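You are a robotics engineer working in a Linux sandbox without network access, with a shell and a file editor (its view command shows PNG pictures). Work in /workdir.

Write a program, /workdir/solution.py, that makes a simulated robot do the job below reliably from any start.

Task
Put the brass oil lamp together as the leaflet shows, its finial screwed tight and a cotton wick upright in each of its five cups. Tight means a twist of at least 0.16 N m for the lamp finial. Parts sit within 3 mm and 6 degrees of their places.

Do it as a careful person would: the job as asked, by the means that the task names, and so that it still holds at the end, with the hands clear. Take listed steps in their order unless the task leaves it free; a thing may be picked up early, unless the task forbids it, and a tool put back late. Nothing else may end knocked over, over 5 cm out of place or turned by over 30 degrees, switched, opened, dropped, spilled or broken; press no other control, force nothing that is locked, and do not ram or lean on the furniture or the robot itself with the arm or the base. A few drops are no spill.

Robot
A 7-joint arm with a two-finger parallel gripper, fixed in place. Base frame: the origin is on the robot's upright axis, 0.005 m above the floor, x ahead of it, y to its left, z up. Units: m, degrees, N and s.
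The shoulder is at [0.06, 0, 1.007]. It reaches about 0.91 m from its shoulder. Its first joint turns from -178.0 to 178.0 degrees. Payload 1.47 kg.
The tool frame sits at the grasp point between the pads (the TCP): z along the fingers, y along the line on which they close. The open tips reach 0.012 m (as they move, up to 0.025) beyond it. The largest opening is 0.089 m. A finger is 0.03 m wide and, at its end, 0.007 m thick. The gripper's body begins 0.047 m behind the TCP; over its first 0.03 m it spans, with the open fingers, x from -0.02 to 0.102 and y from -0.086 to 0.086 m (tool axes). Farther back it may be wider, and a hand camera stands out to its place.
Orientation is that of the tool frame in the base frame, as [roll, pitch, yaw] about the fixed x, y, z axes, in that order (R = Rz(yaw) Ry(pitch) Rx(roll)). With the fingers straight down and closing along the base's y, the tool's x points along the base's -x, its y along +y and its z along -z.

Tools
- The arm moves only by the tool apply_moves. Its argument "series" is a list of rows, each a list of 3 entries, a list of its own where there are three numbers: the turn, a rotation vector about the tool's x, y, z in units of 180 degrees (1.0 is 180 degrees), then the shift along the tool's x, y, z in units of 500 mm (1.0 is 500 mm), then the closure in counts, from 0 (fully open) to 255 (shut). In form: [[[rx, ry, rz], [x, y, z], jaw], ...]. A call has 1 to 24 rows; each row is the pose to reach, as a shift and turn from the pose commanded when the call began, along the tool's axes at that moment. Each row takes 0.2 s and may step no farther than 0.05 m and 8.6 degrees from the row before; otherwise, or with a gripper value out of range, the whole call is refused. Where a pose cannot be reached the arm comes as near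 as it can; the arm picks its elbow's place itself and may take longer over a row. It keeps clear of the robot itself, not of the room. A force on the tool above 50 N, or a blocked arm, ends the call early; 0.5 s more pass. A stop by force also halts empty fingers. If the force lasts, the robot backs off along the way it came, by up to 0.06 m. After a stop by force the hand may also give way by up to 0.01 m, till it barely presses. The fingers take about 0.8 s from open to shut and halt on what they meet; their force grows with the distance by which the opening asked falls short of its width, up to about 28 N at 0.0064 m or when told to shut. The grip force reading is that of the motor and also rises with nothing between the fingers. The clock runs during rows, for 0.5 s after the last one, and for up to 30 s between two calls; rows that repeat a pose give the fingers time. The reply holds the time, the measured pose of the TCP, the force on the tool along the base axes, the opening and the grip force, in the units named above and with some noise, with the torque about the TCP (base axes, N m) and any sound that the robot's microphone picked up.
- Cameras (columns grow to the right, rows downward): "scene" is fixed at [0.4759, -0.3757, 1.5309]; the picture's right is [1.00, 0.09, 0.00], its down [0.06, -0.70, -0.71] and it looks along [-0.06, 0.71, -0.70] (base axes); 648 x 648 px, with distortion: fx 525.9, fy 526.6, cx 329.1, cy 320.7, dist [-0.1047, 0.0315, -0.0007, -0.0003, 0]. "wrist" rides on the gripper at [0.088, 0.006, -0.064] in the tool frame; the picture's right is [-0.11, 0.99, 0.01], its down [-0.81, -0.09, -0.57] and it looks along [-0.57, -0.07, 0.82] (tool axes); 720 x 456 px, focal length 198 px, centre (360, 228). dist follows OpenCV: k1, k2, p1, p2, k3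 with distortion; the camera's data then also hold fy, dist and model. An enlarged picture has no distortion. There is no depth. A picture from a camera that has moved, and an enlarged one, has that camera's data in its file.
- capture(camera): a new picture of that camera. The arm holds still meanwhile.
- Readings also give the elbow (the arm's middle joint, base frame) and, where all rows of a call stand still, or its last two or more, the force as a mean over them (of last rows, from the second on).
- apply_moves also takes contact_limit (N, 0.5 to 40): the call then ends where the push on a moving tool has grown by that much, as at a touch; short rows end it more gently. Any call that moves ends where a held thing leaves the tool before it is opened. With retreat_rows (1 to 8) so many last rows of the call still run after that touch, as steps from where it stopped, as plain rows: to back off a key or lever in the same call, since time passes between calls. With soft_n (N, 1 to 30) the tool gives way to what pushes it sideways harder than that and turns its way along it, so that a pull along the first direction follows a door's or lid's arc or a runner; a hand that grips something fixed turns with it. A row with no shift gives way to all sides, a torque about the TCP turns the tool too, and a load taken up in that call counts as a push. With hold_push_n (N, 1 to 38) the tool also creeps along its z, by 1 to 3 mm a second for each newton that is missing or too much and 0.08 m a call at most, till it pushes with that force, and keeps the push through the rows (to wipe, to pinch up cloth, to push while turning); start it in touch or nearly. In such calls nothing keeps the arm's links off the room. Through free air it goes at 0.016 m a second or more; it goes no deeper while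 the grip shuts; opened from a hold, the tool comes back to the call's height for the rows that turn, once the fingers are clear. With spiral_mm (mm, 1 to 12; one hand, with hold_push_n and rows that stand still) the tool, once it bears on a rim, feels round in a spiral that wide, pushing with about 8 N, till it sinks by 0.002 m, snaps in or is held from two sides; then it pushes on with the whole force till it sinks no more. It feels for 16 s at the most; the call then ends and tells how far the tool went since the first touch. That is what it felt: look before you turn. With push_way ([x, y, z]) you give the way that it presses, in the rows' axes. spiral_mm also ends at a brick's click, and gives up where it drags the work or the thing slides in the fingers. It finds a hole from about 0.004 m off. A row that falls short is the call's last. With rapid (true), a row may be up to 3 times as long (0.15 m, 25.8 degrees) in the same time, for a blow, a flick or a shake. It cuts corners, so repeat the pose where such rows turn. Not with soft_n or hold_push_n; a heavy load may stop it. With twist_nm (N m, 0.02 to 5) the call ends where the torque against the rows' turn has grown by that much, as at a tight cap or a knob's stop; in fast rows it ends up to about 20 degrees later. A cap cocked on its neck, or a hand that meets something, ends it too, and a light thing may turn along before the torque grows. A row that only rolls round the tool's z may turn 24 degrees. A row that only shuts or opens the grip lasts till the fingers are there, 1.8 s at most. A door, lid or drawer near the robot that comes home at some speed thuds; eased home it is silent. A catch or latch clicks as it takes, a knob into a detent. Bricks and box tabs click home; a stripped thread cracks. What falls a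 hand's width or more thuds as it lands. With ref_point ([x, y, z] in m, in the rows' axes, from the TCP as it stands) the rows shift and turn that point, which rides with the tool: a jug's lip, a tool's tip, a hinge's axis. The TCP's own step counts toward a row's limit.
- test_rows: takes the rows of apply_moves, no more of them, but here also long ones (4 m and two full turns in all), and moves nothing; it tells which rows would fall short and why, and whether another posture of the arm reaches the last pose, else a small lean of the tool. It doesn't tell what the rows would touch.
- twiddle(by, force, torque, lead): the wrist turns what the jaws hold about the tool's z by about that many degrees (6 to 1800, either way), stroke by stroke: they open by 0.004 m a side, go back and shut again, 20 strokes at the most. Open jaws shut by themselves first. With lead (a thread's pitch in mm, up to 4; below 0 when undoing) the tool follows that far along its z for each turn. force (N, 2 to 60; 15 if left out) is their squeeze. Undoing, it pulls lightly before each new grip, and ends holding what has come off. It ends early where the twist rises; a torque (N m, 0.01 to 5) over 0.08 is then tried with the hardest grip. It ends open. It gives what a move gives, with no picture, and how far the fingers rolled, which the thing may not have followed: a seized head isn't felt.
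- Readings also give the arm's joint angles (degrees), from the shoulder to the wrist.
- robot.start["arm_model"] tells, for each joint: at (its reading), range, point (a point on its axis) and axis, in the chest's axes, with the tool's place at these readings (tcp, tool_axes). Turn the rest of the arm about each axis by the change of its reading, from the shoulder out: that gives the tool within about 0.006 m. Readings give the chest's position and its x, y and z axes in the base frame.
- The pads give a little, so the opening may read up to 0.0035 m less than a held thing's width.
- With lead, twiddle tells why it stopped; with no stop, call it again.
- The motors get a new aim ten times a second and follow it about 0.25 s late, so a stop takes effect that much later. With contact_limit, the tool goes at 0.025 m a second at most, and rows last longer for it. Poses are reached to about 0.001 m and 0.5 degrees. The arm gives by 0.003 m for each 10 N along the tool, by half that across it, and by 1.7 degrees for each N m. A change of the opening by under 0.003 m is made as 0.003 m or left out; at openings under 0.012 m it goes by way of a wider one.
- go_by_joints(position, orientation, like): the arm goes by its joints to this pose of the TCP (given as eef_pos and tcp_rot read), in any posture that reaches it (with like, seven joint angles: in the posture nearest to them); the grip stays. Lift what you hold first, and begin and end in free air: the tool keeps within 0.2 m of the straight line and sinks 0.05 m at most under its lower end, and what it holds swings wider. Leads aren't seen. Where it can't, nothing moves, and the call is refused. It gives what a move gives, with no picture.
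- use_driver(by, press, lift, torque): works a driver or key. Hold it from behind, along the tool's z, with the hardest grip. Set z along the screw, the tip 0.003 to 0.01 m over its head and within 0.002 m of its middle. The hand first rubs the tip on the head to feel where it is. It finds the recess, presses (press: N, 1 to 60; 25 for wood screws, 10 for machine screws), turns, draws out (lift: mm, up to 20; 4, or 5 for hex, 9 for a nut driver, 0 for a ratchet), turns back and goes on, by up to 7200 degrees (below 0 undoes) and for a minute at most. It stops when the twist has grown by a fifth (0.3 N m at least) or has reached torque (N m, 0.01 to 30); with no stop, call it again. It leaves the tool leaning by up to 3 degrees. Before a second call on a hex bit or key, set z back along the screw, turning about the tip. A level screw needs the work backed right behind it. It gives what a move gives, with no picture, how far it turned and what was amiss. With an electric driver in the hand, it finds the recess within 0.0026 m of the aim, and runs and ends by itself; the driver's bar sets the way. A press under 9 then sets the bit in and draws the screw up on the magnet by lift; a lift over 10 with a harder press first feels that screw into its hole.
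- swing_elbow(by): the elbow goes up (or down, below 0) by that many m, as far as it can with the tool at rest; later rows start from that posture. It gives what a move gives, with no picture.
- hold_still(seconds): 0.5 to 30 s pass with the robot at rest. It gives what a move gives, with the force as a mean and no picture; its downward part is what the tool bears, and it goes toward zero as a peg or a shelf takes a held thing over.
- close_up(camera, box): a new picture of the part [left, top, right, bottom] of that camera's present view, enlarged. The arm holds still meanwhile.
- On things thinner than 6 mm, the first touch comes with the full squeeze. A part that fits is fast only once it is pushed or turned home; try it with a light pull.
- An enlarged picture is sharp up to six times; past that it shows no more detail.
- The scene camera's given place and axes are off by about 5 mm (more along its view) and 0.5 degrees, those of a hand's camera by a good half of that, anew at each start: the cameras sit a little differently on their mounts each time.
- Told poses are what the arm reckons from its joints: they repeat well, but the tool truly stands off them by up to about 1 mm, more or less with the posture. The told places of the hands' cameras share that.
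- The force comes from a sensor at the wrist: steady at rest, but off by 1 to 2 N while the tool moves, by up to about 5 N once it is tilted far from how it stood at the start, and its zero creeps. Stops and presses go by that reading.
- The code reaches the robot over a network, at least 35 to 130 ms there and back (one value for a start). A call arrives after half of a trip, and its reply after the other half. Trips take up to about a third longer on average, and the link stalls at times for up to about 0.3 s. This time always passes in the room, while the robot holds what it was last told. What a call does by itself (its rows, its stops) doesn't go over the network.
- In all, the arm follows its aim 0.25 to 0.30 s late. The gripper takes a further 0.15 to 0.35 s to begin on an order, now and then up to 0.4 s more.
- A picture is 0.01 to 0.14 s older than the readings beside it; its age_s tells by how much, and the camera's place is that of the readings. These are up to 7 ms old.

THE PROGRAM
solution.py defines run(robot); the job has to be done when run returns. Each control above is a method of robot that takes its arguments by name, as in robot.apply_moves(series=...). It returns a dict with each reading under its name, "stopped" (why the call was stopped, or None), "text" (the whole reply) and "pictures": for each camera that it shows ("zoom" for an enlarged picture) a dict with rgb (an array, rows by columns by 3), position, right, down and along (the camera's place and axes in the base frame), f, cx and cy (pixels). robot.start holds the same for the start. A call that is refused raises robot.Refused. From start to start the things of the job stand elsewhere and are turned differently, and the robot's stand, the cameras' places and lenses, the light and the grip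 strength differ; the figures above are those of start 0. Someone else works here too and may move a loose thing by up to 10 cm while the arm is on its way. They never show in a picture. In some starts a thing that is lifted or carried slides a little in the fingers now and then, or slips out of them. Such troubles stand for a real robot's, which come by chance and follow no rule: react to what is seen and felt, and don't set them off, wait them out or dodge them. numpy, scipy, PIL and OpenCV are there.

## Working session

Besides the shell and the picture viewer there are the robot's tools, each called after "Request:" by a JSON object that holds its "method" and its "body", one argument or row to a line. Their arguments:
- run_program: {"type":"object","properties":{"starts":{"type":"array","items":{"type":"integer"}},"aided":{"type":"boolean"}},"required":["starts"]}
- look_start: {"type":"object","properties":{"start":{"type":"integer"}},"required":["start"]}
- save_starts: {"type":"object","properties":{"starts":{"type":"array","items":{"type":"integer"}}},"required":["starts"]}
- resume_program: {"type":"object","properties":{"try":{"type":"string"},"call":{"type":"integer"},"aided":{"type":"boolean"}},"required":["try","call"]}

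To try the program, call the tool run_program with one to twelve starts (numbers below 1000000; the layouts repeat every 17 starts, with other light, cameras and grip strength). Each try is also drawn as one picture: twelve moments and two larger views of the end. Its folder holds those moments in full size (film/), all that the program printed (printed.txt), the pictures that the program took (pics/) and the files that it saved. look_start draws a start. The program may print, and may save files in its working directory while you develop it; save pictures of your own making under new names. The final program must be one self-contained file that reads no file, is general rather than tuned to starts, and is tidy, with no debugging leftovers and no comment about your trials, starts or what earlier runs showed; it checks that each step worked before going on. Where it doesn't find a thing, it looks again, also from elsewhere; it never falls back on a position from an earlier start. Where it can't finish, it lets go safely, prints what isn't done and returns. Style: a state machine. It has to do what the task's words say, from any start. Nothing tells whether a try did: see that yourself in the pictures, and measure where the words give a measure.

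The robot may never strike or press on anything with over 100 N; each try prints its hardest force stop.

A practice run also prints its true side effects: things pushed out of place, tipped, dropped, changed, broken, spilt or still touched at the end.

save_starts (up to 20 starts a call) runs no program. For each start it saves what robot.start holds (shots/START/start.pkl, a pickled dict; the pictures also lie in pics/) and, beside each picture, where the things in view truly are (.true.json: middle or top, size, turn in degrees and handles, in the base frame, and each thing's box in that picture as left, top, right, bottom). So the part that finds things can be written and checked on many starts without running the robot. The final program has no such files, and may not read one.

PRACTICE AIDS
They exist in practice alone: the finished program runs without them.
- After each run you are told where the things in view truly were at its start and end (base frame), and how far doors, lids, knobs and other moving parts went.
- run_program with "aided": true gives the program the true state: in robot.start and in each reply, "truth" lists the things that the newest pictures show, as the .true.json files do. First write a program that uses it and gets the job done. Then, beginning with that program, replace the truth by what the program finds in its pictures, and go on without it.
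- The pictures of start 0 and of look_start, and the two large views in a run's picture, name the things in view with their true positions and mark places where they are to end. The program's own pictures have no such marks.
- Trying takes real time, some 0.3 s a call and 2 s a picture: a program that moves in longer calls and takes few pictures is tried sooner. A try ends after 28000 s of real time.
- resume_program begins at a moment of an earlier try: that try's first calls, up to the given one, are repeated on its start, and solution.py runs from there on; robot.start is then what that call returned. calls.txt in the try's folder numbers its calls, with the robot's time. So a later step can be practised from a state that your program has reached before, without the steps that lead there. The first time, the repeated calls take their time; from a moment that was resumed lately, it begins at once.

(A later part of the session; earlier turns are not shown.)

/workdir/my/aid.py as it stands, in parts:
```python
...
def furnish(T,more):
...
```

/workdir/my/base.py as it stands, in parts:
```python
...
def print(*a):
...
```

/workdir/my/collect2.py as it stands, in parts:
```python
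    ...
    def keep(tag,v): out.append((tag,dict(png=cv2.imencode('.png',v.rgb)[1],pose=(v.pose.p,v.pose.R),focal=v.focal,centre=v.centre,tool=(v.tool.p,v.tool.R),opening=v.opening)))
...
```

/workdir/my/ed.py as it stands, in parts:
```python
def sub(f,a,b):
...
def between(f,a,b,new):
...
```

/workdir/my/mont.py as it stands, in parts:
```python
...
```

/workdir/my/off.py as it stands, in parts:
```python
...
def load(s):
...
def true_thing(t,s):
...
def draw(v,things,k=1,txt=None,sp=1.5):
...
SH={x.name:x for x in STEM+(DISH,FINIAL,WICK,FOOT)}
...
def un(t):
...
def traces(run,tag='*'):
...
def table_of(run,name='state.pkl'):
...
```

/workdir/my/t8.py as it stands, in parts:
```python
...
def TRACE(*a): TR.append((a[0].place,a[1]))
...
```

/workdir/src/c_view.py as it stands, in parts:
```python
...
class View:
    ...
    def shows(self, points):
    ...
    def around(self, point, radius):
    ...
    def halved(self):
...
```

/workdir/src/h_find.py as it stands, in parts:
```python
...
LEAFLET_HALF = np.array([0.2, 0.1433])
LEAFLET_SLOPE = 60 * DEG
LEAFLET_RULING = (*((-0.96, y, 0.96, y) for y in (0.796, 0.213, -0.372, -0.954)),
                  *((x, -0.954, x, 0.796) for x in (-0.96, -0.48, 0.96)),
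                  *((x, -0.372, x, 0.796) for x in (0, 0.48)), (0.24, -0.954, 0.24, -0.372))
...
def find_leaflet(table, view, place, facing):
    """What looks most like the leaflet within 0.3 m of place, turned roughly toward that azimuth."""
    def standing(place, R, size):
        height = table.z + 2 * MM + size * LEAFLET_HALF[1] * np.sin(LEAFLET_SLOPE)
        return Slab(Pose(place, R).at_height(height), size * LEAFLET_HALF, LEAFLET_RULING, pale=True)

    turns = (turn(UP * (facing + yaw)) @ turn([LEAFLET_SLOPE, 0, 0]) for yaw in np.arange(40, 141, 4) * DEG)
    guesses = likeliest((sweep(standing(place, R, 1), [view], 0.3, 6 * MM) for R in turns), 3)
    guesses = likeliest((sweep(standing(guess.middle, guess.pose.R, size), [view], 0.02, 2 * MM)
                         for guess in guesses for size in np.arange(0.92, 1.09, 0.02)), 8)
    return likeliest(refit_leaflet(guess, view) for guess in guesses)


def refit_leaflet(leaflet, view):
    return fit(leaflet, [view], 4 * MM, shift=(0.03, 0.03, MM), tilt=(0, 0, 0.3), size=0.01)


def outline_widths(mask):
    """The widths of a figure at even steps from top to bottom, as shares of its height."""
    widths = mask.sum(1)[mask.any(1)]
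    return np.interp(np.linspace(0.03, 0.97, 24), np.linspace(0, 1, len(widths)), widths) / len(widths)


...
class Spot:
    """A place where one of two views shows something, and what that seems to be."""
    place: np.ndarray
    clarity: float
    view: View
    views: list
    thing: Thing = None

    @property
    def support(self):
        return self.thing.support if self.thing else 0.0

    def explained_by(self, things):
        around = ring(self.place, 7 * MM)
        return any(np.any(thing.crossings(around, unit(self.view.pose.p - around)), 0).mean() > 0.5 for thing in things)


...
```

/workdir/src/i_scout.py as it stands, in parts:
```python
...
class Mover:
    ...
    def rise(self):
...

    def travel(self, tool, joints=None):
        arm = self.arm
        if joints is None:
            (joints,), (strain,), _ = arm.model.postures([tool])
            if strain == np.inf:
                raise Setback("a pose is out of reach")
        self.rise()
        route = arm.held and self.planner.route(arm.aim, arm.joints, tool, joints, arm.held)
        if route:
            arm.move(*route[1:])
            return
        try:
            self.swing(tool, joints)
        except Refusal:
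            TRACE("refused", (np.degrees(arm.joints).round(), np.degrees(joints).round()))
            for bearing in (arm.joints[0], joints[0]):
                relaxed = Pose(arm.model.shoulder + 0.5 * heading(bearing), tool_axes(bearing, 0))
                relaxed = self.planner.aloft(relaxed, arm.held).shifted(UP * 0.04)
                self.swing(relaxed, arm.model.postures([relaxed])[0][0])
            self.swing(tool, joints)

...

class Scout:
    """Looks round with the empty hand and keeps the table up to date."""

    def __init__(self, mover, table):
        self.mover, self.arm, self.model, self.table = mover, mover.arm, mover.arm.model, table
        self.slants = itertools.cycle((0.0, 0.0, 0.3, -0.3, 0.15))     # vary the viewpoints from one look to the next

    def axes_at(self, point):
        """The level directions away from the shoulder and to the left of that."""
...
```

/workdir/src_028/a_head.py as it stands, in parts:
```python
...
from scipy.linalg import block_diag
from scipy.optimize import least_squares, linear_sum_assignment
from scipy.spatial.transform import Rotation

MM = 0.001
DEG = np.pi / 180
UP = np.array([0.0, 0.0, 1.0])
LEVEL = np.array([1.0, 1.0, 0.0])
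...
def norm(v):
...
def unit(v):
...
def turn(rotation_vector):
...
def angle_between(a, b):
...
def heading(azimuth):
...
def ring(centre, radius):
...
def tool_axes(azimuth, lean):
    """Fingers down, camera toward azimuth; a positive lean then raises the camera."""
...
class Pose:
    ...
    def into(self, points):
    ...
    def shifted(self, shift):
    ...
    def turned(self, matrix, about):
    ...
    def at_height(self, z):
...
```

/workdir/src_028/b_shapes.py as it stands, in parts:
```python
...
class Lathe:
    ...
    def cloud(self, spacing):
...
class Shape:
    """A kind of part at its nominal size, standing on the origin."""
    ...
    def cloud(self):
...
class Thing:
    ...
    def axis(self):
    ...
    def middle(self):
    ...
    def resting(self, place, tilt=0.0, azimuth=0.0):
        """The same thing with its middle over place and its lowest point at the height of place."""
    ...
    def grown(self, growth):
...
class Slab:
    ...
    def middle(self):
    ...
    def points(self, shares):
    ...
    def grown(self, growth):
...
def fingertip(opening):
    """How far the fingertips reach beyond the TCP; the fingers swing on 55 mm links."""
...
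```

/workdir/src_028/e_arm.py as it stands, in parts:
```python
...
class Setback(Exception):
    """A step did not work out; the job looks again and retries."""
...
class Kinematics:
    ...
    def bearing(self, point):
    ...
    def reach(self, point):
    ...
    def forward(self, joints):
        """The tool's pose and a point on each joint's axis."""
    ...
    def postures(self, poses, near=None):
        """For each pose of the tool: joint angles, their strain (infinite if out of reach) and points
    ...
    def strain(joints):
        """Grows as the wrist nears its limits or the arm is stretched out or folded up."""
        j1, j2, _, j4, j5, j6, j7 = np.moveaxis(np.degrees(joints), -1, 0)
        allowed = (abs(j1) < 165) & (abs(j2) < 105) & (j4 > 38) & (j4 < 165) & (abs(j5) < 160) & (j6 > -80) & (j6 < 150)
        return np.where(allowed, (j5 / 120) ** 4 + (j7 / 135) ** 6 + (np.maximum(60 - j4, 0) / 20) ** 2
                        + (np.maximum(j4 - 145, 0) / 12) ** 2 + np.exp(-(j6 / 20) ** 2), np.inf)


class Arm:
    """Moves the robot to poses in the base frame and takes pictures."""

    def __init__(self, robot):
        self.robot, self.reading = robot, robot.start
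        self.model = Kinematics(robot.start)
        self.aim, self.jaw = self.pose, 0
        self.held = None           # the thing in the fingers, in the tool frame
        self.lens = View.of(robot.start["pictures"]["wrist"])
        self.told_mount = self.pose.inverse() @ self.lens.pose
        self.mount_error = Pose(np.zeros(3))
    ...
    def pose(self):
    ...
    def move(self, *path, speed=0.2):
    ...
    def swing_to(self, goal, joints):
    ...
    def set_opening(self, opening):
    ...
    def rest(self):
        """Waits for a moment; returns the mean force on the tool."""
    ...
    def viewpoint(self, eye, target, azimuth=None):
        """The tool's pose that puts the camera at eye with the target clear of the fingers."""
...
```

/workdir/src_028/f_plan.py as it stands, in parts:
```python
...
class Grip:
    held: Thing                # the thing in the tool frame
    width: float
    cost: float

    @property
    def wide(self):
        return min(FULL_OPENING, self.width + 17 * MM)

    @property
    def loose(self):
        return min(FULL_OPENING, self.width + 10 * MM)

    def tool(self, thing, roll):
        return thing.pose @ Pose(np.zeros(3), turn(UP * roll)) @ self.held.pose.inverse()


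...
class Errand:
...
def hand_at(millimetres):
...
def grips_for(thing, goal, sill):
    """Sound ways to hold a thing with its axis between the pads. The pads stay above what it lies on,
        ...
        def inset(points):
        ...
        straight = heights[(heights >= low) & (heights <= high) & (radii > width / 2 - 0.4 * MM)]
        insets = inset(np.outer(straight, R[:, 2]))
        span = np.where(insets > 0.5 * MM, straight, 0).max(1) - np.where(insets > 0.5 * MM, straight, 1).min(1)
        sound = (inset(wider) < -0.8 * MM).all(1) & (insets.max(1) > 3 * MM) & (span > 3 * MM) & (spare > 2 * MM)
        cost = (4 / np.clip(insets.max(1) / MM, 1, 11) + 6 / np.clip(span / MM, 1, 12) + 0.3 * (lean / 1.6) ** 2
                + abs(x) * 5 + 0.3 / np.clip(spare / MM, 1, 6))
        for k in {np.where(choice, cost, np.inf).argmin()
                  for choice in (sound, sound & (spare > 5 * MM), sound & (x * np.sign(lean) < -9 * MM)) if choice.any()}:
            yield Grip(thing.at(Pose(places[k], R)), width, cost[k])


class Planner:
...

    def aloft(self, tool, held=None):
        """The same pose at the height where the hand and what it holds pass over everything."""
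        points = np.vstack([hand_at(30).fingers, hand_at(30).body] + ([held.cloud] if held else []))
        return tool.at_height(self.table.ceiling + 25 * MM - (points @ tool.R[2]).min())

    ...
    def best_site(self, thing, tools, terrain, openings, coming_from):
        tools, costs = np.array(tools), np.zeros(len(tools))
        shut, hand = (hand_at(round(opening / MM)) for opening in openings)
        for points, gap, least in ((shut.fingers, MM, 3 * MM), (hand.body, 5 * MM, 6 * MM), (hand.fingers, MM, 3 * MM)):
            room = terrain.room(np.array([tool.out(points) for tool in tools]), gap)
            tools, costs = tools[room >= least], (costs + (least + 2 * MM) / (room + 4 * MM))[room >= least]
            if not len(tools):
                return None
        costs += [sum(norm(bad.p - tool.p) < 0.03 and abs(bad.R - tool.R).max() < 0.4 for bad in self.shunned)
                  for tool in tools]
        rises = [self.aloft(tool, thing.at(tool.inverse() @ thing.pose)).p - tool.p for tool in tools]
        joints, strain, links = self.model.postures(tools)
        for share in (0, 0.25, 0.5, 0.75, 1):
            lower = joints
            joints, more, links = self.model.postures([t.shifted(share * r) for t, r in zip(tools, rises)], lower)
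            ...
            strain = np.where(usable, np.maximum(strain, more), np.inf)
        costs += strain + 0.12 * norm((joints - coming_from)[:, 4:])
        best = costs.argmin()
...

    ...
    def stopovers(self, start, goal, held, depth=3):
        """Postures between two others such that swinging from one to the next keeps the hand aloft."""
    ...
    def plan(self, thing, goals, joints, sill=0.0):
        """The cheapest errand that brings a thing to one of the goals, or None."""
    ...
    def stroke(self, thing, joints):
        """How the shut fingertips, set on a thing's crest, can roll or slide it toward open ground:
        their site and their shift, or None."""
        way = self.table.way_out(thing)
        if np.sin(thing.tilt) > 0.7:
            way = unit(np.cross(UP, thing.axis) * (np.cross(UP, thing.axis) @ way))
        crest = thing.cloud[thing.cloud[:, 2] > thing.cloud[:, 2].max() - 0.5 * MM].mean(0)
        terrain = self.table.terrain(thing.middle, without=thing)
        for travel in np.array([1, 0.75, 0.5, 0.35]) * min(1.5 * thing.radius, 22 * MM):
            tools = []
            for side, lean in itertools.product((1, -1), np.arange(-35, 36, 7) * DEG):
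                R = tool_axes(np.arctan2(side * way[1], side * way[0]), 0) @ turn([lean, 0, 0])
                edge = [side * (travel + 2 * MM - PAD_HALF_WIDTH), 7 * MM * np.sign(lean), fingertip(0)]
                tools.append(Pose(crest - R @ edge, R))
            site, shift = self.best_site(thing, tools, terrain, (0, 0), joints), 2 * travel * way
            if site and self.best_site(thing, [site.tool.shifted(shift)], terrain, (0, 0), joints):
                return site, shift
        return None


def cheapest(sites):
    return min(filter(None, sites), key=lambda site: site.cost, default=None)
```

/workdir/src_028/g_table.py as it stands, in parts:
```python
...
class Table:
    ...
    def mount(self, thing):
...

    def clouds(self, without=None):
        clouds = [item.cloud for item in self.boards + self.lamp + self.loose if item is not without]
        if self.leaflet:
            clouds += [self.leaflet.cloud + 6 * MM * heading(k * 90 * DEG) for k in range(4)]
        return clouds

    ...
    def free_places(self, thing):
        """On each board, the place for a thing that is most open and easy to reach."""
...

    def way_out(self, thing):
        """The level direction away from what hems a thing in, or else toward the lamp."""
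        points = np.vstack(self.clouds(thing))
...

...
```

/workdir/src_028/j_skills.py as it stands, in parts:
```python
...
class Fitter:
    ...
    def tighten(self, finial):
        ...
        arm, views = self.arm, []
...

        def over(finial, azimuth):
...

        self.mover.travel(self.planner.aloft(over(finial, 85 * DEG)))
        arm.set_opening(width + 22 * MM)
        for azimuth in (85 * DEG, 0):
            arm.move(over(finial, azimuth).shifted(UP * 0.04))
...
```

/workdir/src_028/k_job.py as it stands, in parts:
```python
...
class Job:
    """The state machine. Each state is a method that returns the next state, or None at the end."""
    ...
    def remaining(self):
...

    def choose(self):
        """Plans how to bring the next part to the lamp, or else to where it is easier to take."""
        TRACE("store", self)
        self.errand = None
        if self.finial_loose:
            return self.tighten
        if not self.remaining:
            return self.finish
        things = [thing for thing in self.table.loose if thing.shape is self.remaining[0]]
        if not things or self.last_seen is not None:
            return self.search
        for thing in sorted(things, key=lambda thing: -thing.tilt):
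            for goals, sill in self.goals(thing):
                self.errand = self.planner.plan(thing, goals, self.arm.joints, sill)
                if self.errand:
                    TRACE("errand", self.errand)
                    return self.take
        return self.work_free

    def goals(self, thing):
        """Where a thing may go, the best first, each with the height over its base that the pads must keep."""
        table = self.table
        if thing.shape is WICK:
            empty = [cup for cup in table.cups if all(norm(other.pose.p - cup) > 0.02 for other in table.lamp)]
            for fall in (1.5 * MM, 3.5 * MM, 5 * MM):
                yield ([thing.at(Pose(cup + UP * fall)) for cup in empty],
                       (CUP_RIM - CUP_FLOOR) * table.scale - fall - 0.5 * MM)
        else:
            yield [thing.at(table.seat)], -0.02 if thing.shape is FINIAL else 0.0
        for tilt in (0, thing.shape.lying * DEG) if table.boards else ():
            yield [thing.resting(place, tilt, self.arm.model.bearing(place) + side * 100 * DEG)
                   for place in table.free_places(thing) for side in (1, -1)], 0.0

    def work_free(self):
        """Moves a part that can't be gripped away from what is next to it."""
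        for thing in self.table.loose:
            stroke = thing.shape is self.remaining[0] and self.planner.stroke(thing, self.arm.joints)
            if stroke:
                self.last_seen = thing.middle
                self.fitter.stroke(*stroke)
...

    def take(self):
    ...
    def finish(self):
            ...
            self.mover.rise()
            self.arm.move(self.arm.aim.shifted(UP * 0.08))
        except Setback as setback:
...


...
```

```bash
cd /workdir && cat my/aid.py; python3 - <<'E'
exec(open('/workdir/my/ed.py').read())
between('i_scout.py','    def travel(self','class Scout','''    def travel(self, tool, joints):
        arm = self.arm
        self.rise()
        route = arm.held and self.planner.route(arm.aim, arm.joints, tool, joints, arm.held)
        if route:
            arm.move(*route[1:])
            return
        try:
            self.swing(tool, joints)
        except Refusal:
            TRACE("refused", (np.degrees(arm.joints).round(), np.degrees(joints).round()))
            self.planner.shunned.append(tool)
            self.relax(arm.joints[0])
            self.relax(joints[0])
            self.swing(tool, joints)

    def swing(self, tool, joints):
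        for stopover in self.planner.stopovers(self.arm.joints, joints, self.arm.held):
            self.arm.swing_to(self.arm.model.forward(stopover)[0], stopover)
        self.arm.swing_to(tool, joints)

    def relax(self, bearing):
        """Takes up an easy posture, aloft, at that bearing."""
        tool = Pose(self.arm.model.shoulder + 0.5 * heading(bearing), tool_axes(bearing, 0))
        tool = self.planner.aloft(tool, self.arm.held).shifted(UP * 0.06)
        self.swing(tool, self.arm.model.postures([tool])[0][0])

    def go_to_easiest(self, tools, drawbacks):
        """Travels to one of several poses, raised where need be; returns its index."""
        tools = [tool.at_height(max(tool.p[2], self.planner.aloft(tool, self.arm.held).p[2])) for tool in tools]
        joints, strain, _ = self.arm.model.postures(tools)
        best = np.argmin(strain + drawbacks + self.planner.misgivings(tools))
        if strain[best] == np.inf:
            raise Setback("a pose is out of reach")
        self.travel(tools[best], joints[best])
        return best

    def look_from(self, eye, target, azimuth=None):
        """Brings the camera to eye, or as near to that as is easy for the arm."""
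        out, shifts = heading(self.arm.model.bearing(eye)), np.arange(-0.24, 0.25, 0.04)
        self.go_to_easiest([self.arm.viewpoint(eye + shift * out, target, azimuth) for shift in shifts], 15 * abs(shifts))
        self.arm.rest()


''')
sub('f_plan.py','''        costs += [sum(norm(bad.p - tool.p) < 0.03 and abs(bad.R - tool.R).max() < 0.4 for bad in self.shunned)
                  for tool in tools]
''','')
sub('f_plan.py','costs += strain + 0.12','costs += strain + self.misgivings(tools) + 0.12')
sub('f_plan.py','    def aloft(self','''    def misgivings(self, tools):
        """How often something went wrong at, over or under each pose."""
        return np.array([sum(norm((bad.p - tool.p) * LEVEL) < 0.03 and abs(bad.R - tool.R).max() < 0.4
                             for bad in self.shunned) for tool in tools])

    def aloft(self''')
between('e_arm.py','        return np.where(allowed, (j5','\n\nclass Arm','''        wrist = (j5 / 120) ** 4 + np.exp(-(j6 / 20) ** 2) + 1.5 * (j6 < 0) + (j7 / 135) ** 6
        arm = (np.maximum([(60 - j4) / 20, (j4 - 140) / 12, (-30 - j2) / 12], 0) ** 2).sum(0)
        return np.where(allowed, wrist + arm, np.inf)
''')
sub('j_skills.py','''        self.mover.travel(self.planner.aloft(over(finial, 85 * DEG)))
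        arm.set_opening(width + 22 * MM)
        for azimuth in (85 * DEG, 0):''','''        sides = np.radians([85, -85])
        side = sides[self.mover.go_to_easiest([over(finial, side) for side in sides], [0, 0.3])]
        arm.set_opening(width + 22 * MM)
        for azimuth in (side, 0):''')
sub('k_job.py','self.arm.move(self.arm.aim.shifted(UP * 0.08))','self.mover.relax(self.arm.joints[0])')
E
python3 -c "
import pickle;S=pickle.load(open('/workdir/shots/4/start.pkl','rb'));print(S['arm_model'])"
```

```text
def shape_of(n):
    for k,s in (('foot',FOOT),('bell',BELL),('wide',WIDE),('vase',VASE),('narrow',NARROW),('neck',NECK),('dish',DISH),('finial',FINIAL),('cotton',WICK)):
        if k in n: return s
def true_thing(t,s,az=None):
    sh=shape_of(t['name']);R=turn(UP*t['yaw']*DEG)@turn([0,-t['tilt']*DEG,0])
    if az is not None: R=turn(UP*az)@turn([0,t['tilt']*DEG,0])
    if sh is DISH:
        R=R@turn(UP*90*DEG);return Thing(sh,Pose(np.array(t['centre'])-R[:,2]*sh.height*s/2-R[:,0]*.0054*s,R),s)
    if sh is FOOT: R=np.eye(3)
    return Thing(sh,Pose(np.array(t['centre'])-R[:,2]*sh.height*s/2,R),s)
def furnish(T,more):
    for k,t in more.items():
        R=turn(UP*t['yaw']*DEG)
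        if 'board' in k: T.boards.append(Slab(Pose(np.r_[t['centre'][:2],t['foot_top_z'][1]],R),np.array(t['size'][:2])/2))
        if 'leaflet' in k: T.leaflet=Slab(Pose(np.array(t['centre'])-R[:,1]*.02,R@turn([60*DEG,0,0])),np.array([.2,.145]))
def resumed_arm(robot):
    import pickle
    if 'wrist' in robot.start.get('pictures',{}) and 'arm_model' in robot.start and robot.start['time']<.1: return Arm(robot)
    S=pickle.load(open('/workdir/shots/0/start.pkl','rb'))
    r=robot.hold_still(seconds=.5)
    robot.start={**S,**r,'pictures':robot.capture(camera='wrist')['pictures'],'arm_model':S['arm_model']}
    arm=Arm(robot);arm.model=Kinematics(S)
    arm.jaw=255 if r['grip_force']>15 else round(255*(1-r['opening']/FULL_OPENING))
    return arm
{'at': [94.95, -40.77, -61.31, 119.55, -35.18, 84.21, -135.09], 'range': [[-175.0, 175.0], [-116.0, 118.0], [-175.0, 175.0], [-3.0, 181.0], [-175.0, 175.0], [-95.0, 178.0], [-175.0, 175.0]], 'point': [[0.06, 0.0, 0.0], [0.06, 0.0, 0.0], [0.0765, -0.1906, 0.2219], [0.1207, -0.1676, 0.2384], [0.3983, 0.0456, 0.2669], [0.3983, 0.0456, 0.2669], [0.4522, 0.0992, 0.1699]], 'axis': [[0.0, 0.0, 1.0], [-0.9963, -0.0862, 0.0], [0.0563, -0.6506, 0.7573], [-0.5356, 0.6204, 0.5729], [0.7052, 0.7018, -0.1007], [-0.7054, 0.7088, -0.0004], [0.0005, -0.0001, -1.0]], 'slides': [False, False, False, False, False, False, False], 'tcp': [0.4523, 0.0992, 0.0201], 'tool_axes': [[-1.0, 0.0009, -0.0005], [0.0009, 1.0, -0.0001], [0.0005, -0.0001, -1.0]]}
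```

```bash
cd /workdir && grep -n -E "stroke|pressed|pano" runs/028_start5/log.txt | head -8 | cut -c1-200; cat > /tmp/t.py <<'E'
exec(open('/workdir/my/off.py').read())
ims=[]
P=sorted(glob.glob('/workdir/runs/028_start5/d*pano.pkl'))
for st,fs in(('state5.pkl',P[:2]),('state6.pkl',P[2:3])):
    T=table_of('028_start5',st);f=[t for t in T.loose if t.shape is FINIAL][0];print(f.middle,f.axis)
    for p in fs:
        for v in un(pickle.load(open(p,'rb'))['views']):
            if v.shows(f.middle[None])[0]: ims.append(cv2.resize(draw(v.around(f.middle,0.11),[T.leaflet],2,sp=4),(480,480)))
cv2.imwrite('/tmp/a.jpg',np.hstack(ims));print(T.leaflet.corners,[b.corners for b in T.boards])
E
python3 /tmp/t.py
```

```text
11:[68s] 8 pano (array([0.17, 0.62, 0.74]), 0.3)
12:[95s] 9 pano (array([0.57, 0.21, 0.74]), 0.3)
105:[667s] 34 stroke (array([-0.27,  0.3 , -1.78]), array([-43.08,  -1.72,   0.  ]), array([-0.3 ,  0.48,  0.41]))
106:[669s]  pressed [-0.44  0.47  2.38]
107:[675s] 35 stroked (None, array([-0.47,  0.03,  2.91]))
109:[693s] 36 pano (array([0.38, 0.64, 0.74]), 0.22)
122:[731s] 38 pano (array([0.38, 0.4 , 0.74]), 0.22)
135:[769s] 40 pano (array([0.43, 0.3 , 0.74]), 0.22)
[0.38 0.64 0.75] [-0.04  0.95 -0.31]
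[0.35 0.64 0.75] [ 0.32  0.89 -0.31]
[[0.37 0.69 0.74]
 [0.65 0.42 0.74]
 [0.75 0.52 0.99]
 [0.46 0.79 0.99]] [array([[0.76, 0.27, 0.75],
       [0.55, 0.4 , 0.75],
       [0.39, 0.15, 0.75],
       [0.6 , 0.02, 0.75]]), array([[ 0.35,  0.67,  0.75],
       [ 0.16,  0.82,  0.75],
       [-0.02,  0.59,  0.75],
       [ 0.17,  0.43,  0.75]])]
```

View /tmp/a.jpg

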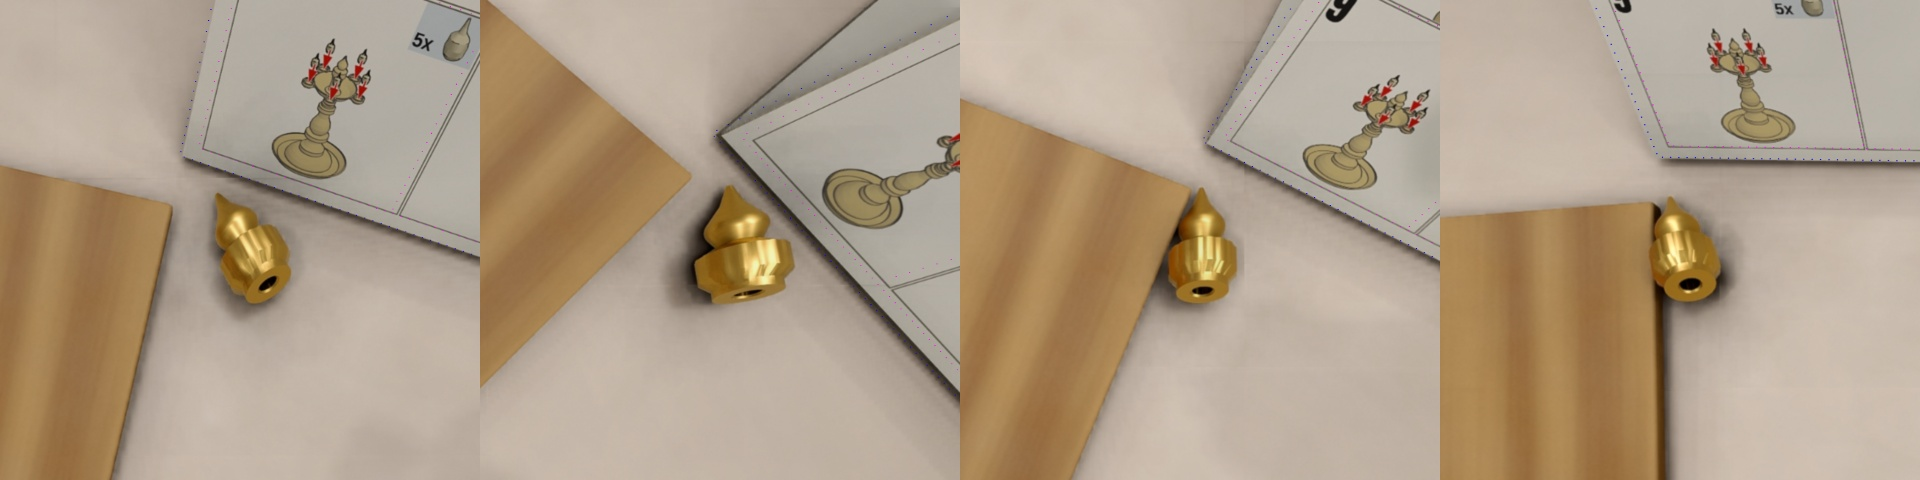

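```bash
cd /workdir && cat > /tmp/t.py <<'E'
exec(open('/workdir/my/off.py').read())
for r in open('/tmp/L').read().split():
    r=os.path.basename(r);T=table_of(r,os.path.basename(sorted(glob.glob(f'runs/{r}/state*.pkl'))[0]))
    P=sorted(glob.glob(f'/workdir/runs/{r}/d*pano.pkl'));L=T.leaflet
    lv=traces(r,'leaflet')[-1][1]
    for fs in [P[:2]]+([P[2:3]] if r=='028_start5' else []):
        V=[v.halved() for p in fs for v in un(pickle.load(open(p,'rb'))['views'])]
        n=[int(v.shows(L.cloud).mean()*100) for v in V]
        g=fit(L,lv+V,6*MM,shift=0.02,tilt=0.1,size=0.03,slack=0.001);g=fit(g,lv+V,3*MM,shift=0.02,tilt=0.1,size=0.03,slack=0.001)
        print(r,n,'sup %.2f'%g.support,'bottom shift',(L.pose.into(g.points([0,-1]))-L.pose.into(L.points([0,-1])))*1000,'slope %.1f'%(np.arccos(g.pose.R[2,2])/DEG),'z0 %.1f %.1f'%((g.points([0,-1])[2]-T.z)*1000,(L.points([0,-1])[2]-T.z)*1000),g.half*1000,L.half*1000)
E
python3 /tmp/t.py
```

```text
025_start20 [14, 21, 8, 8] sup 0.75 bottom shift [-0.56  6.46  6.37] slope 59.8 z0 7.2 -1.6 [204.49 148.86] [207.77 151.56]
025_start22 [12, 5, 12, 5] sup 0.85 bottom shift [-0.    0.61  0.57] slope 59.6 z0 5.4 4.6 [195.81 139.82] [195.8  140.09]
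025_start24 [11, 15, 3, 3] sup 0.83 bottom shift [0.15 0.34 0.66] slope 59.8 z0 4.7 4.1 [196.75 140.74] [197.02 141.05]
025_start25 [11, 4, 7, 3] sup 0.79 bottom shift [1.65 4.85 6.13] slope 58.9 z0 7.0 -0.3 [207.31 147.83] [209.7 150. ]
025_start26 [24, 14, 7, 4] sup 0.83 bottom shift [-0.37  1.43  1.53] slope 59.6 z0 6.0 4.0 [197.53 140.82] [197.57 141.42]
025_start31 [4, 9, 2, 3] sup 0.88 bottom shift [0.78 2.85 2.9 ] slope 59.7 z0 4.7 0.8 [206.63 146.68] [207.06 147.93]
025_start32 [9, 6, 22, 14] sup 0.85 bottom shift [1.62 2.94 3.36] slope 59.3 z0 6.1 1.9 [202.29 144.26] [203.91 145.68]
025_start36 [9, 5, 16, 12] sup 0.89 bottom shift [ 0.79  1.25 -0.12] slope 59.7 z0 3.6 2.6 [201.46 143.68] [201.29 144.15]
026_start0 [10, 7, 10, 9] sup 0.83 bottom shift [0.15 1.98 1.98] slope 59.7 z0 5.6 2.9 [201.12 143.53] [201.77 144.39]
026_start3 [9, 8, 17, 11] sup 0.91 bottom shift [1.12 1.88 1.58] slope 59.8 z0 5.5 3.0 [208.69 148.99] [209.26 149.87]
026_start7 [10, 19, 3, 4] sup 0.88 bottom shift [0.71 2.48 2.37] slope 59.8 z0 6.2 2.9 [197.14 140.49] [198.04 141.59]
028_start1 [8, 3, 16, 15] sup 0.87 bottom shift [0.88 3.19 4.19] slope 59.1 z0 7.1 2.3 [206.33 147.03] [207.8  148.62]
028_start2 [5, 4, 10, 12] sup 0.87 bottom shift [-0.25  3.45  3.81] slope 59.8 z0 7.5 2.7 [201.05 143.34] [202.72 144.95]
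028_start4 [3, 1, 14, 9] sup 0.91 bottom shift [-0.17  2.92  3.98] slope 59.8 z0 7.6 3.1 [199.82 142.56] [201.36 144.01]
028_start5 [11, 5, 7, 5] sup 0.83 bottom shift [-0.62  2.37  3.3 ] slope 61.1 z0 3.3 -0.4 [191.4  140.59] [193.79 141.49]
028_start5 [29, 36] sup 0.82 bottom shift [-0.59  1.71  2.78] slope 61.2 z0 2.5 -0.4 [191.58 140.77] [193.79 141.49]
028_start9 [4, 7, 5, 11] sup 0.86 bottom shift [0.51 1.36 0.96] slope 59.6 z0 4.5 2.8 [198.41 141.04] [197.8  141.64]
```

```bash
cd /workdir && python3 - <<'E'
exec(open('/workdir/my/ed.py').read())
# leaflet
sub('h_find.py','LEAFLET_SLOPE = 60 * DEG\n','LEAFLET_SLOPE = 60 * DEG\nLEAFLET_LIFT = 6.5 * MM        # of its lower edge, by its stand\n')
sub('h_find.py','height = table.z + 2 * MM + size','height = table.z + LEAFLET_LIFT + size')
sub('h_find.py','refit_leaflet(guess, view) for','refit_leaflet(table, guess, view) for')
between('h_find.py','def refit_leaflet','def outline_widths','''def refit_leaflet(table, leaflet, view):
    """One picture leaves its distance open; that follows from its standing on the table."""
    eye = view.pose.p
    leaflet = fit(leaflet, [view], 4 * MM, shift=(0.03, 0.03, MM), tilt=(0, 0, 0.3), size=0.01)
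    stretch = (table.z + LEAFLET_LIFT - eye[2]) / (leaflet.points([0, -1])[2] - eye[2]) - 1
    return leaflet.at(leaflet.pose.shifted(stretch * (leaflet.middle - eye))).grown(stretch)


''')
sub('i_scout.py','refit_leaflet(leaflet, view)','refit_leaflet(self.table, leaflet, view)')
sub('a_head.py','from scipy.optimize import least_squares, linear_sum_assignment\n','from scipy.optimize import linear_sum_assignment\nfrom scipy.spatial import ConvexHull, KDTree\n')
between('g_table.py','    def clouds(self','    @property\n    def ceiling','''    def clouds(self, without=None):
        clouds = [item.cloud for item in self.boards + self.lamp + self.loose if item is not without]
        return clouds + [self.leaflet.cloud + 1.5 * MM * self.leaflet.pose.R[:, 2]]

''')
between('g_table.py','    def way_out(self',None,'''    def ways_out(self, thing):
        """Level shifts that give a thing more room, or else bring it nearer to the lamp, the best first.
        They keep it on its board, and close to the ground between boards and leaflet, which is surely table."""
        points, floor = np.vstack(self.clouds(thing)), thing.cloud[:, 2].min() + 6 * MM
        shifts = np.vstack([0 * UP] + [ring(0, length * MM) for length in (8, 16, 30)])
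        places = thing.middle + np.multiply.outer((0.3, 0.6, 1), shifts)
        room = np.minimum(KDTree(points[points[:, 2] > floor, :2]).query(places[..., :2])[0], thing.radius + 0.03)
        merit = room[-1] - 0.15 * norm(places[-1] - self.foot.pose.p) - 0.1 * norm(shifts)
        sides = ConvexHull(np.vstack([slab.corners for slab in self.boards + [self.leaflet]])[:, :2]).equations
        margins = [room.min(0) - thing.radius, 25 * MM - (places[-1, :, :2] @ sides[:, :2].T + sides[:, 2]).max(1)]
        margins += [board.inset(places[-1]) - thing.radius for board in self.boards_under(thing)]
        sound = np.all([margin >= min(margin[0], 0) - MM for margin in margins], 0) & (merit > merit[0])
        return shifts[sound][np.argsort(-merit[sound])]

    def boards_under(self, thing):
        return [board for board in self.boards
                if board.inset(thing.middle) > -thing.extent and thing.cloud[:, 2].min() > board.middle[2] - 6 * MM]

    def teeters(self, thing):
        """Whether a thing is so near a board's edge that any jolt may send it rolling off."""
        leeway = thing.radius * (np.sin(thing.tilt) > 0.5) + 2 * MM
        return any(board.inset(thing.middle) < leeway for board in self.boards_under(thing))

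    def grounded(self, thing):
        """The thing set exactly onto what it rests on, if it was seen nearly so or sunk into it."""
        if np.sin(thing.tilt) < 2.5 * DEG * thing.roughness / Shape.roughness:
            thing = thing.at(thing.pose.turned(swing(thing.axis, UP * thing.axis[2]), thing.middle))
        floor = np.max([np.full(len(thing.cloud), self.z)]
                       + [board.middle[2] * (board.inset(thing.cloud) > 2 * MM) for board in self.boards], 0)
        gap = (thing.cloud[:, 2] - floor).min()
        return thing.at(thing.pose.shifted(-UP * gap)) if abs(gap) < 4 * MM or gap < 0 == np.ptp(floor) else thing


''')
# tight grips
between('f_plan.py','    cost: float\n\n    @property\n    def wide','    def tool(self','''    cost: float
    play: float                # how much wider than that the fingers open

    @property
    def wide(self):
        return self.width + self.play

    @property
    def loose(self):
        return self.width + min(self.play, 10 * MM)

''')
sub('f_plan.py','''            yield Grip(thing.at(Pose(places[k], R)), width, cost[k])
''','''            for play, risk in ((17 * MM, 0), (6 * MM, 1.2)):
                yield Grip(thing.at(Pose(places[k], R)), width, cost[k] + risk, play)
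''')
between('f_plan.py','        way = self.table.way_out(thing)','def cheapest','''        crest = thing.cloud[thing.cloud[:, 2] > thing.cloud[:, 2].max() - 0.5 * MM].mean(0)
        terrain, lying = self.table.terrain(thing.middle, without=thing), np.sin(thing.tilt) > 0.7
        for shift in self.table.ways_out(thing):
            across = unit(np.cross(UP, thing.axis) if lying else shift)
            rolled = lying * across * (across @ shift)     # the crest of what rolls runs ahead of its middle
            tools, shift = [], shift + 0.6 * rolled
            for way, lean in itertools.product((across, -across), np.arange(-35, 36, 7) * DEG):
                R = tool_axes(np.arctan2(way[1], way[0]), 0) @ turn([lean, 0, 0])
                tools.append(Pose(crest - R @ [0.4 * rolled @ way, 7 * MM * np.sign(lean), fingertip(0)], R))
            tools = [tool for tool in tools if self.best_site(thing, [tool.shifted(shift)], terrain, (0, 0), joints)]
            site = tools and self.best_site(thing, tools, terrain, (0, 0), joints)
            if site:
                return site, shift
        return None


''')
between('k_job.py','    def choose(self','    def work_free','''    def choose(self):
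        """Plans how to bring the next part to the lamp, or else to where it is easier to take.
        What is about to fall off a board is first put in a safer place."""
        TRACE("store", self)
        table, self.errand = self.table, None
        if self.finial_loose:
            return self.tighten
        if not self.remaining:
            return self.finish
        things = sorted((thing for thing in table.loose if thing.shape is self.remaining[0]), key=lambda thing: -thing.tilt)
        if not things or self.last_seen is not None:
            return self.search
        options = [(thing, self.goals_aside) for thing in table.loose if table.teeters(thing) and thing not in things]
        for thing, ends in options + list(itertools.product(things, (self.goals_on_lamp, self.goals_aside))):
            for goals, sill in ends(thing):
                self.errand = self.planner.plan(thing, goals, self.arm.joints, sill)
                if self.errand:
                    TRACE("errand", self.errand)
                    return self.take
        return self.work_free

    def goals_on_lamp(self, thing):
        """Where a thing may be let go, the best first, each with the height over its base that the pads must keep."""
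        table = self.table
        if thing.shape is WICK:
            empty = [cup for cup in table.cups if all(norm(other.pose.p - cup) > 0.02 for other in table.lamp)]
            for fall in (1.5 * MM, 3.5 * MM, 5 * MM):
                yield ([thing.at(Pose(cup + UP * fall)) for cup in empty],
                       (CUP_RIM - CUP_FLOOR) * table.scale - fall - 0.5 * MM)
        else:
            yield [thing.at(table.seat)], -0.02 if thing.shape is FINIAL else 0.0

    def goals_aside(self, thing):
        places = list(self.table.free_places(thing))
        for tilt in (0, thing.shape.lying * DEG) if places else ():
            yield [thing.resting(place, tilt, self.arm.model.bearing(place) + side * 100 * DEG)
                   for place in places for side in (1, -1)], 0.0

''')
E
cat > my/sim.py <<'E'
exec(open('/workdir/my/off.py').read());exec(open('/workdir/my/aid.py').read())
G=pickle.load(open('/workdir/data/gt.pkl','rb'))
class FakeRobot:
    def __init__(s,n): s.start=pickle.load(open(f'/workdir/shots/{n}/start.pkl','rb'))
def lean_of(g): a=g.held.axis;return round(np.degrees(np.arctan2(a[0],-a[2])))
def job_of(a):
    if '_' in a:
        r,_,st=a.partition(':');s=int(r.split('start')[1])%17;J=Job(FakeRobot(s));T=table_of(r,f'state{st}.pkl' if st else os.path.basename(sorted(glob.glob(f'/workdir/runs/{r}/state*.pkl'))[0]))
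        for k in('foot','loose','mounted','boards','leaflet'): setattr(J.table,k,getattr(T,k))
        lv=traces(r,'leaflet')
        if lv: J.table.leaflet=refit_leaflet(T,T.leaflet,lv[-1][1][0])
    else:
        s=int(a);J=Job(FakeRobot(s));D=pickle.load(open(f'/workdir/data/{s}.pkl','rb'));sc=D['truth'][0]['size'][2]/.228;T=J.table
        T.foot=true_thing(D['truth'][0],sc);furnish(T,D['more']);T.loose=[T.grounded(Thing(SH[n],Pose(p,R),sc)) for n,p,R in G[s]]
    return J
def simulate(J,quiet=True):
    T=J.table
    for k in range(30):
        if not J.remaining: break
        J.twist_reached=True;t=time.time();st=J.choose().__name__;e=J.errand;dt=time.time()-t
        if st=='take':
            u=e.thing;on=norm((e.leave.thing.middle-T.foot.middle)*LEVEL)<T.foot.radius;T.loose.remove(u)
            if not quiet or u.tilt>.1 or not on or e.take.cost+e.leave.cost>3.5 or e.grip.play<.01:
                print(f"{u.shape.name[:4]}({u.tilt/DEG:.0f}{'' if on else '>%.0f'%(e.leave.thing.tilt/DEG)}):{lean_of(e.grip)}/{e.grip.cost:.1f}{'T'*(e.grip.play<.01)},{e.take.cost:.1f}{'n'*int(e.take.joints[5]<0)},{e.leave.cost:.1f}{'n'*int(e.leave.joints[5]<0)} {dt:.0f}s",end=' | ')
            T.mount(e.leave.thing) if on else T.loose.append(e.leave.thing)
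        else:
            for u in T.loose:
                r=u.shape is J.remaining[0] and J.planner.stroke(u,J.arm.joints)
                if r: break
            if not r: print('STUCK',J.remaining[0].name,end=' ');return False
            site,sh=r;ac=unit(np.cross(UP,u.axis));mv=sh-ac*(ac@sh)*(1-1/1.6)
            print('stroke',u.shape.name[:4],(mv*1000).round()[:2],'across %.0f'%(mv@ac*1000),'lean %.0f'%(angle_between(site.tool.R[:,2],-UP)/DEG),end=' | ')
            T.loose.remove(u);T.loose.append(u.at(u.pose.shifted(mv)))
    return not J.remaining
if __name__=='__main__':
  for a in sys.argv[1:]:
    print(a,end=': ');simulate(job_of(a));print(flush=True)
E
bash my/par.sh my/sim.py 028_start5 028_start5:6 026_start3 025_start20 025_start22 028_start4 026_start6 028_start1 028_start2 028_start9 026_start7 6 8 10 11 12 13 14 15 16
```

```text
028_start5: narr(47):-50/1.6,1.4,1.0 0s | stroke fini [ -0. -16.] across 1 lean 21 | fini(108>90):120/1.7,1.8,1.4 1s | fini(90):-60/1.4,1.1,1.5 1s | 
028_start5:6: STUCK finial 
026_start3: stroke vase [-14.  -8.] across 1 lean 28 | stroke vase [-16.   0.] across 9 lean 35 | stroke vase [-8. 14.] across 16 lean 35 | vase(107>105):140/2.5,1.4,0.9 2s | vase(105):90/1.9,0.8,2.6 1s | fini(91):50/1.4,0.4,1.9 1s | 
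025_start20: Traceback (most recent call last):
  File "/workdir/my/sim.py", line 37, in <module>
    print(a,end=': ');simulate(job_of(a));print(flush=True)
                      ~~~~~~~~^^^^^^^^^^^
  File "/workdir/my/sim.py", line 30, in simulate
    if not r: print('STUCK',J.remaining[0].name,end=' ');return False
           ^
UnboundLocalError: cannot access local variable 'r' where it is not associated with a value
026_start7: bell(15):-50/2.4,1.4,0.9 0s | fini(91):50/1.3,0.5,1.9 1s | wick(97):100/2.5,1.6,2.0 1s | 
6: fini(108):70/1.4,2.7,2.5 0s | 
8: fini(90):-60/1.4,1.1,1.5 1s | 
10: fini(90):80/1.5,0.6,2.5 1s | 
11: wide(24):-50/1.7,1.0,0.9 0s | fini(90>90):-110/1.6,0.6,0.4 1s | fini(90):-60/1.4,1.0,1.5 1s | 
12: wick(0>0):0/1.1,0.5,0.4 0s | narr(0):-40/1.5,3.1,1.5 0s | fini(91):50/1.2,0.9,1.9 1s | 
13: neck(0>0):-40/1.1,2.3,0.7 1s | bell(18):-50/2.2,1.0,1.0 1s | STUCK finial 
14: wide(15):-50/1.6,0.9,0.8 0s | fini(108>90):-140/1.9,3.0,0.5 1s | fini(90):50/1.3,0.5,1.9 1s | 
15: wide(14):-50/1.7,1.1,0.8 0s | fini(79):40/1.2,1.3,1.7 1s | 
16: wick(0>0):0/1.2,0.5,0.3 0s | fini(69):30/1.3,1.7,1.1 0s | 
```

```bash
cd /workdir && sed -i "s|        lv=traces(r,'leaflet')|        if not T.loose: J.table.loose=[T.grounded(Thing(SH[n],Pose(p,R),T.scale)) for n,p,R in G[s]]\n        lv=traces(r,'leaflet')|" my/sim.py && cat > my/why.py <<'E'
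__name__='x';exec(open('/workdir/my/sim.py').read())
def stages(P,thing,tools,terrain,openings):
    tools=np.array(tools);o=[len(tools)];shut,hand=(hand_at(round(x/MM)) for x in openings)
    for points,gap,least in ((shut.fingers, MM, 3 * MM), (hand.body, 5 * MM, 6 * MM), (hand.fingers, MM, 3 * MM)):
        tools=tools[terrain.room(np.array([t.out(points) for t in tools]),gap)>=least];o.append(len(tools))
        if not len(tools): return o+[0]*(7-len(o))
    j,s,l=P.model.postures(tools);o.append(int((s<np.inf).sum()));o.append(int(((s<np.inf)&(terrain.room(l,.055)>=.06)).sum()))
    o.append(int(bool(P.best_site(thing,tools,terrain,openings,np.zeros(7)))));return o
def top(J,u,r=.15):
    te=J.table.terrain(u.middle);h=te.levels[0].reshape(te.side,te.side);k=int(r/te.CELL);c=te.side//2
    im=cv2.applyColorMap(np.clip(np.sqrt(np.maximum(h[c-k:c+k,c-k:c+k][::-1,::-1]-J.table.z,0)/.25)*255,0,255).astype(np.uint8),cv2.COLORMAP_TURBO);return cv2.resize(im,(450,450))
ims=[]
for a in sys.argv[1:]:
    J=job_of(a);simulate(J);T,P,K=J.table,J.planner,J.arm.model;u=[x for x in T.loose if x.shape is J.remaining[0]][0];te=T.terrain(u.middle,without=u)
    print('\n',a,u.middle,u.axis,'reach',K.reach(u.middle),'bearing',K.bearing(u.middle)/DEG);ims.append(top(J,u))
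    for goals,sill in J.goals_aside(u):
        print('aside',[(lean_of(g),stages(P,u,[g.tool(u,r) for r in P.ROLLS],te,(g.width,g.wide))[1:]) for g in grips_for(u,goals[0],sill) if g.play<.01 and stages(P,u,[g.tool(u,r) for r in P.ROLLS],te,(g.width,g.wide))[3]])
    crest=u.cloud[u.cloud[:,2]>u.cloud[:,2].max()-.0005].mean(0);ac=unit(np.cross(UP,u.axis))
    print('ways',(T.ways_out(u)[:,:2]*1000).round().tolist())
    for lean in np.arange(-63,64,7)*DEG:
        tools=[]
        for way in(ac,-ac):
            R=tool_axes(np.arctan2(way[1],way[0]),0)@turn([lean*np.sign(way@ac),0,0]);tools.append(Pose(crest-R@[0,7*MM*np.sign(lean*(way@ac)),fingertip(0)],R))
        print(round(lean/DEG),''.join(map(str,stages(P,u,tools,te,(0,0))[1:])),end=' ')
cv2.imwrite('/tmp/a.jpg',np.hstack(ims))
E
python3 my/why.py 028_start5:6 13
```

```text
STUCK finial 
 028_start5:6 [0.35 0.64 0.75] [ 0.32  0.89 -0.31] reach 0.7044512058422178 bearing 65.61467913627096
aside []
aside [(-120, [1, 1, 1, 1, 0, 0]), (-110, [2, 2, 1, 0, 0, 0]), (120, [1, 1, 1, 1, 0, 0])]
ways [[15.0, -26.0], [-0.0, -30.0], [26.0, -15.0], [8.0, -14.0], [14.0, -8.0], [-0.0, -16.0], [16.0, 0.0], [4.0, -7.0], [7.0, -4.0], [-15.0, -26.0], [-0.0, -8.0], [8.0, 0.0], [-8.0, -14.0], [14.0, 8.0], [30.0, 0.0], [-4.0, -7.0], [7.0, 4.0]]
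-63 200000 -56 200000 -49 200000 -42 200000 -35 200000 -28 222200 -21 222200 -14 222220 -7 222220 0 222220 7 222000 14 222000 21 222000 28 200000 35 200000 42 200000 49 200000 56 200000 63 200000 neck(0>0):-40/1.1,2.3,0.7 1s | bell(18):-50/2.2,1.0,1.0 1s | STUCK finial 
 13 [0.25 0.76 0.77] [-0.76  0.65 -0.  ] reach 0.7873531658659308 bearing 76.11124579727998
aside [(-60, [1, 1, 1, 0, 0, 0]), (-50, [1, 1, 1, 0, 0, 0]), (-40, [1, 1, 1, 0, 0, 0]), (-30, [1, 1, 1, 0, 0, 0]), (-20, [1, 1, 1, 0, 0, 0]), (-20, [2, 2, 1, 0, 0, 0]), (40, [1, 1, 1, 0, 0, 0]), (50, [1, 1, 1, 0, 0, 0]), (60, [1, 1, 1, 0, 0, 0]), (70, [1, 1, 1, 0, 0, 0]), (70, [1, 1, 1, 0, 0, 0]), (80, [1, 1, 1, 0, 0, 0]), (80, [1, 1, 1, 0, 0, 0]), (80, [2, 2, 2, 0, 0, 0]), (90, [1, 1, 1, 0, 0, 0]), (90, [1, 1, 1, 0, 0, 0]), (90, [2, 2, 2, 0, 0, 0]), (100, [1, 1, 1, 0, 0, 0]), (100, [1, 1, 1, 0, 0, 0]), (100, [2, 2, 1, 0, 0, 0])]
aside [(-130, [2, 2, 2, 0, 0, 0]), (-130, [1, 1, 1, 0, 0, 0]), (-130, [1, 1, 1, 0, 0, 0]), (-120, [1, 1, 1, 0, 0, 0]), (-120, [1, 1, 1, 0, 0, 0]), (-120, [2, 2, 2, 0, 0, 0]), (-110, [2, 2, 1, 0, 0, 0]), (-110, [1, 1, 1, 0, 0, 0]), (-110, [1, 1, 1, 0, 0, 0]), (-100, [2, 2, 2, 0, 0, 0]), (-100, [1, 1, 1, 0, 0, 0]), (-100, [1, 1, 1, 0, 0, 0]), (-90, [2, 2, 2, 0, 0, 0]), (-90, [1, 1, 1, 0, 0, 0]), (-90, [1, 1, 1, 0, 0, 0]), (-80, [1, 1, 1, 0, 0, 0]), (-80, [1, 1, 1, 0, 0, 0]), (-80, [2, 2, 1, 0, 0, 0]), (-70, [2, 2, 1, 0, 0, 0]), (-70, [1, 1, 1, 0, 0, 0]), (-70, [1, 1, 1, 0, 0, 0]), (-60, [1, 1, 1, 0, 0, 0]), (-60, [2, 2, 1, 0, 0, 0]), (-50, [2, 2, 1, 0, 0, 0]), (-50, [1, 1, 1, 0, 0, 0]), (-40, [2, 2, 1, 0, 0, 0]), (-40, [1, 1, 1, 0, 0, 0]), (-30, [1, 1, 1, 0, 0, 0]), (-30, [2, 2, 1, 0, 0, 0]), (-20, [1, 1, 1, 0, 0, 0]), (-20, [2, 2, 1, 0, 0, 0]), (40, [1, 1, 1, 0, 0, 0]), (40, [2, 2, 1, 0, 0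, 0]), (50, [2, 2, 1, 0, 0, 0]), (50, [1, 1, 1, 0, 0, 0]), (60, [1, 1, 1, 0, 0, 0]), (60, [2, 2, 1, 0, 0, 0]), (70, [1, 1, 1, 0, 0, 0]), (70, [2, 2, 1, 0, 0, 0]), (70, [1, 1, 1, 0, 0, 0]), (80, [2, 2, 1, 0, 0, 0]), (80, [1, 1, 1, 0, 0, 0]), (80, [1, 1, 1, 0, 0, 0]), (90, [1, 1, 1, 0, 0, 0]), (90, [2, 2, 2, 0, 0, 0]), (90, [1, 1, 1, 0, 0, 0]), (100, [1, 1, 1, 0, 0, 0]), (100, [1, 1, 1, 0, 0, 0]), (100, [2, 2, 2, 0, 0, 0]), (110, [2, 2, 1, 0, 0, 0]), (110, [1, 1, 1, 0, 0, 0]), (110, [1, 1, 1, 0, 0, 0]), (120, [1, 1, 1, 0, 0, 0]), (120, [2, 2, 2, 0, 0, 0]), (120, [1, 1, 1, 0, 0, 0]), (130, [2, 2, 2, 0, 0, 0]), (130, [1, 1, 1, 0, 0, 0]), (130, [1, 1, 1, 0, 0, 0]), (140, [2, 2, 1, 0, 0, 0]), (140, [1, 1, 1, 0, 0, 0]), (140, [1, 1, 1, 0, 0, 0]), (150, [1, 1, 1, 0, 0, 0]), (150, [1, 1, 1, 0, 0, 0]), (150, [2, 2, 1, 0, 0, 0])]
ways [[15.0, -26.0], [26.0, -15.0], [-0.0, -30.0], [8.0, -14.0], [14.0, -8.0], [-0.0, -16.0], [4.0, -7.0], [7.0, -4.0], [-0.0, -8.0]]
-63 200000 -56 222000 -49 222000 -42 222000 -35 222000 -28 222000 -21 222000 -14 222000 -7 222000 0 222000 7 222000 14 222000 21 222000 28 222000 35 222000 42 222000 49 222000 56 222000 63 222000 
```

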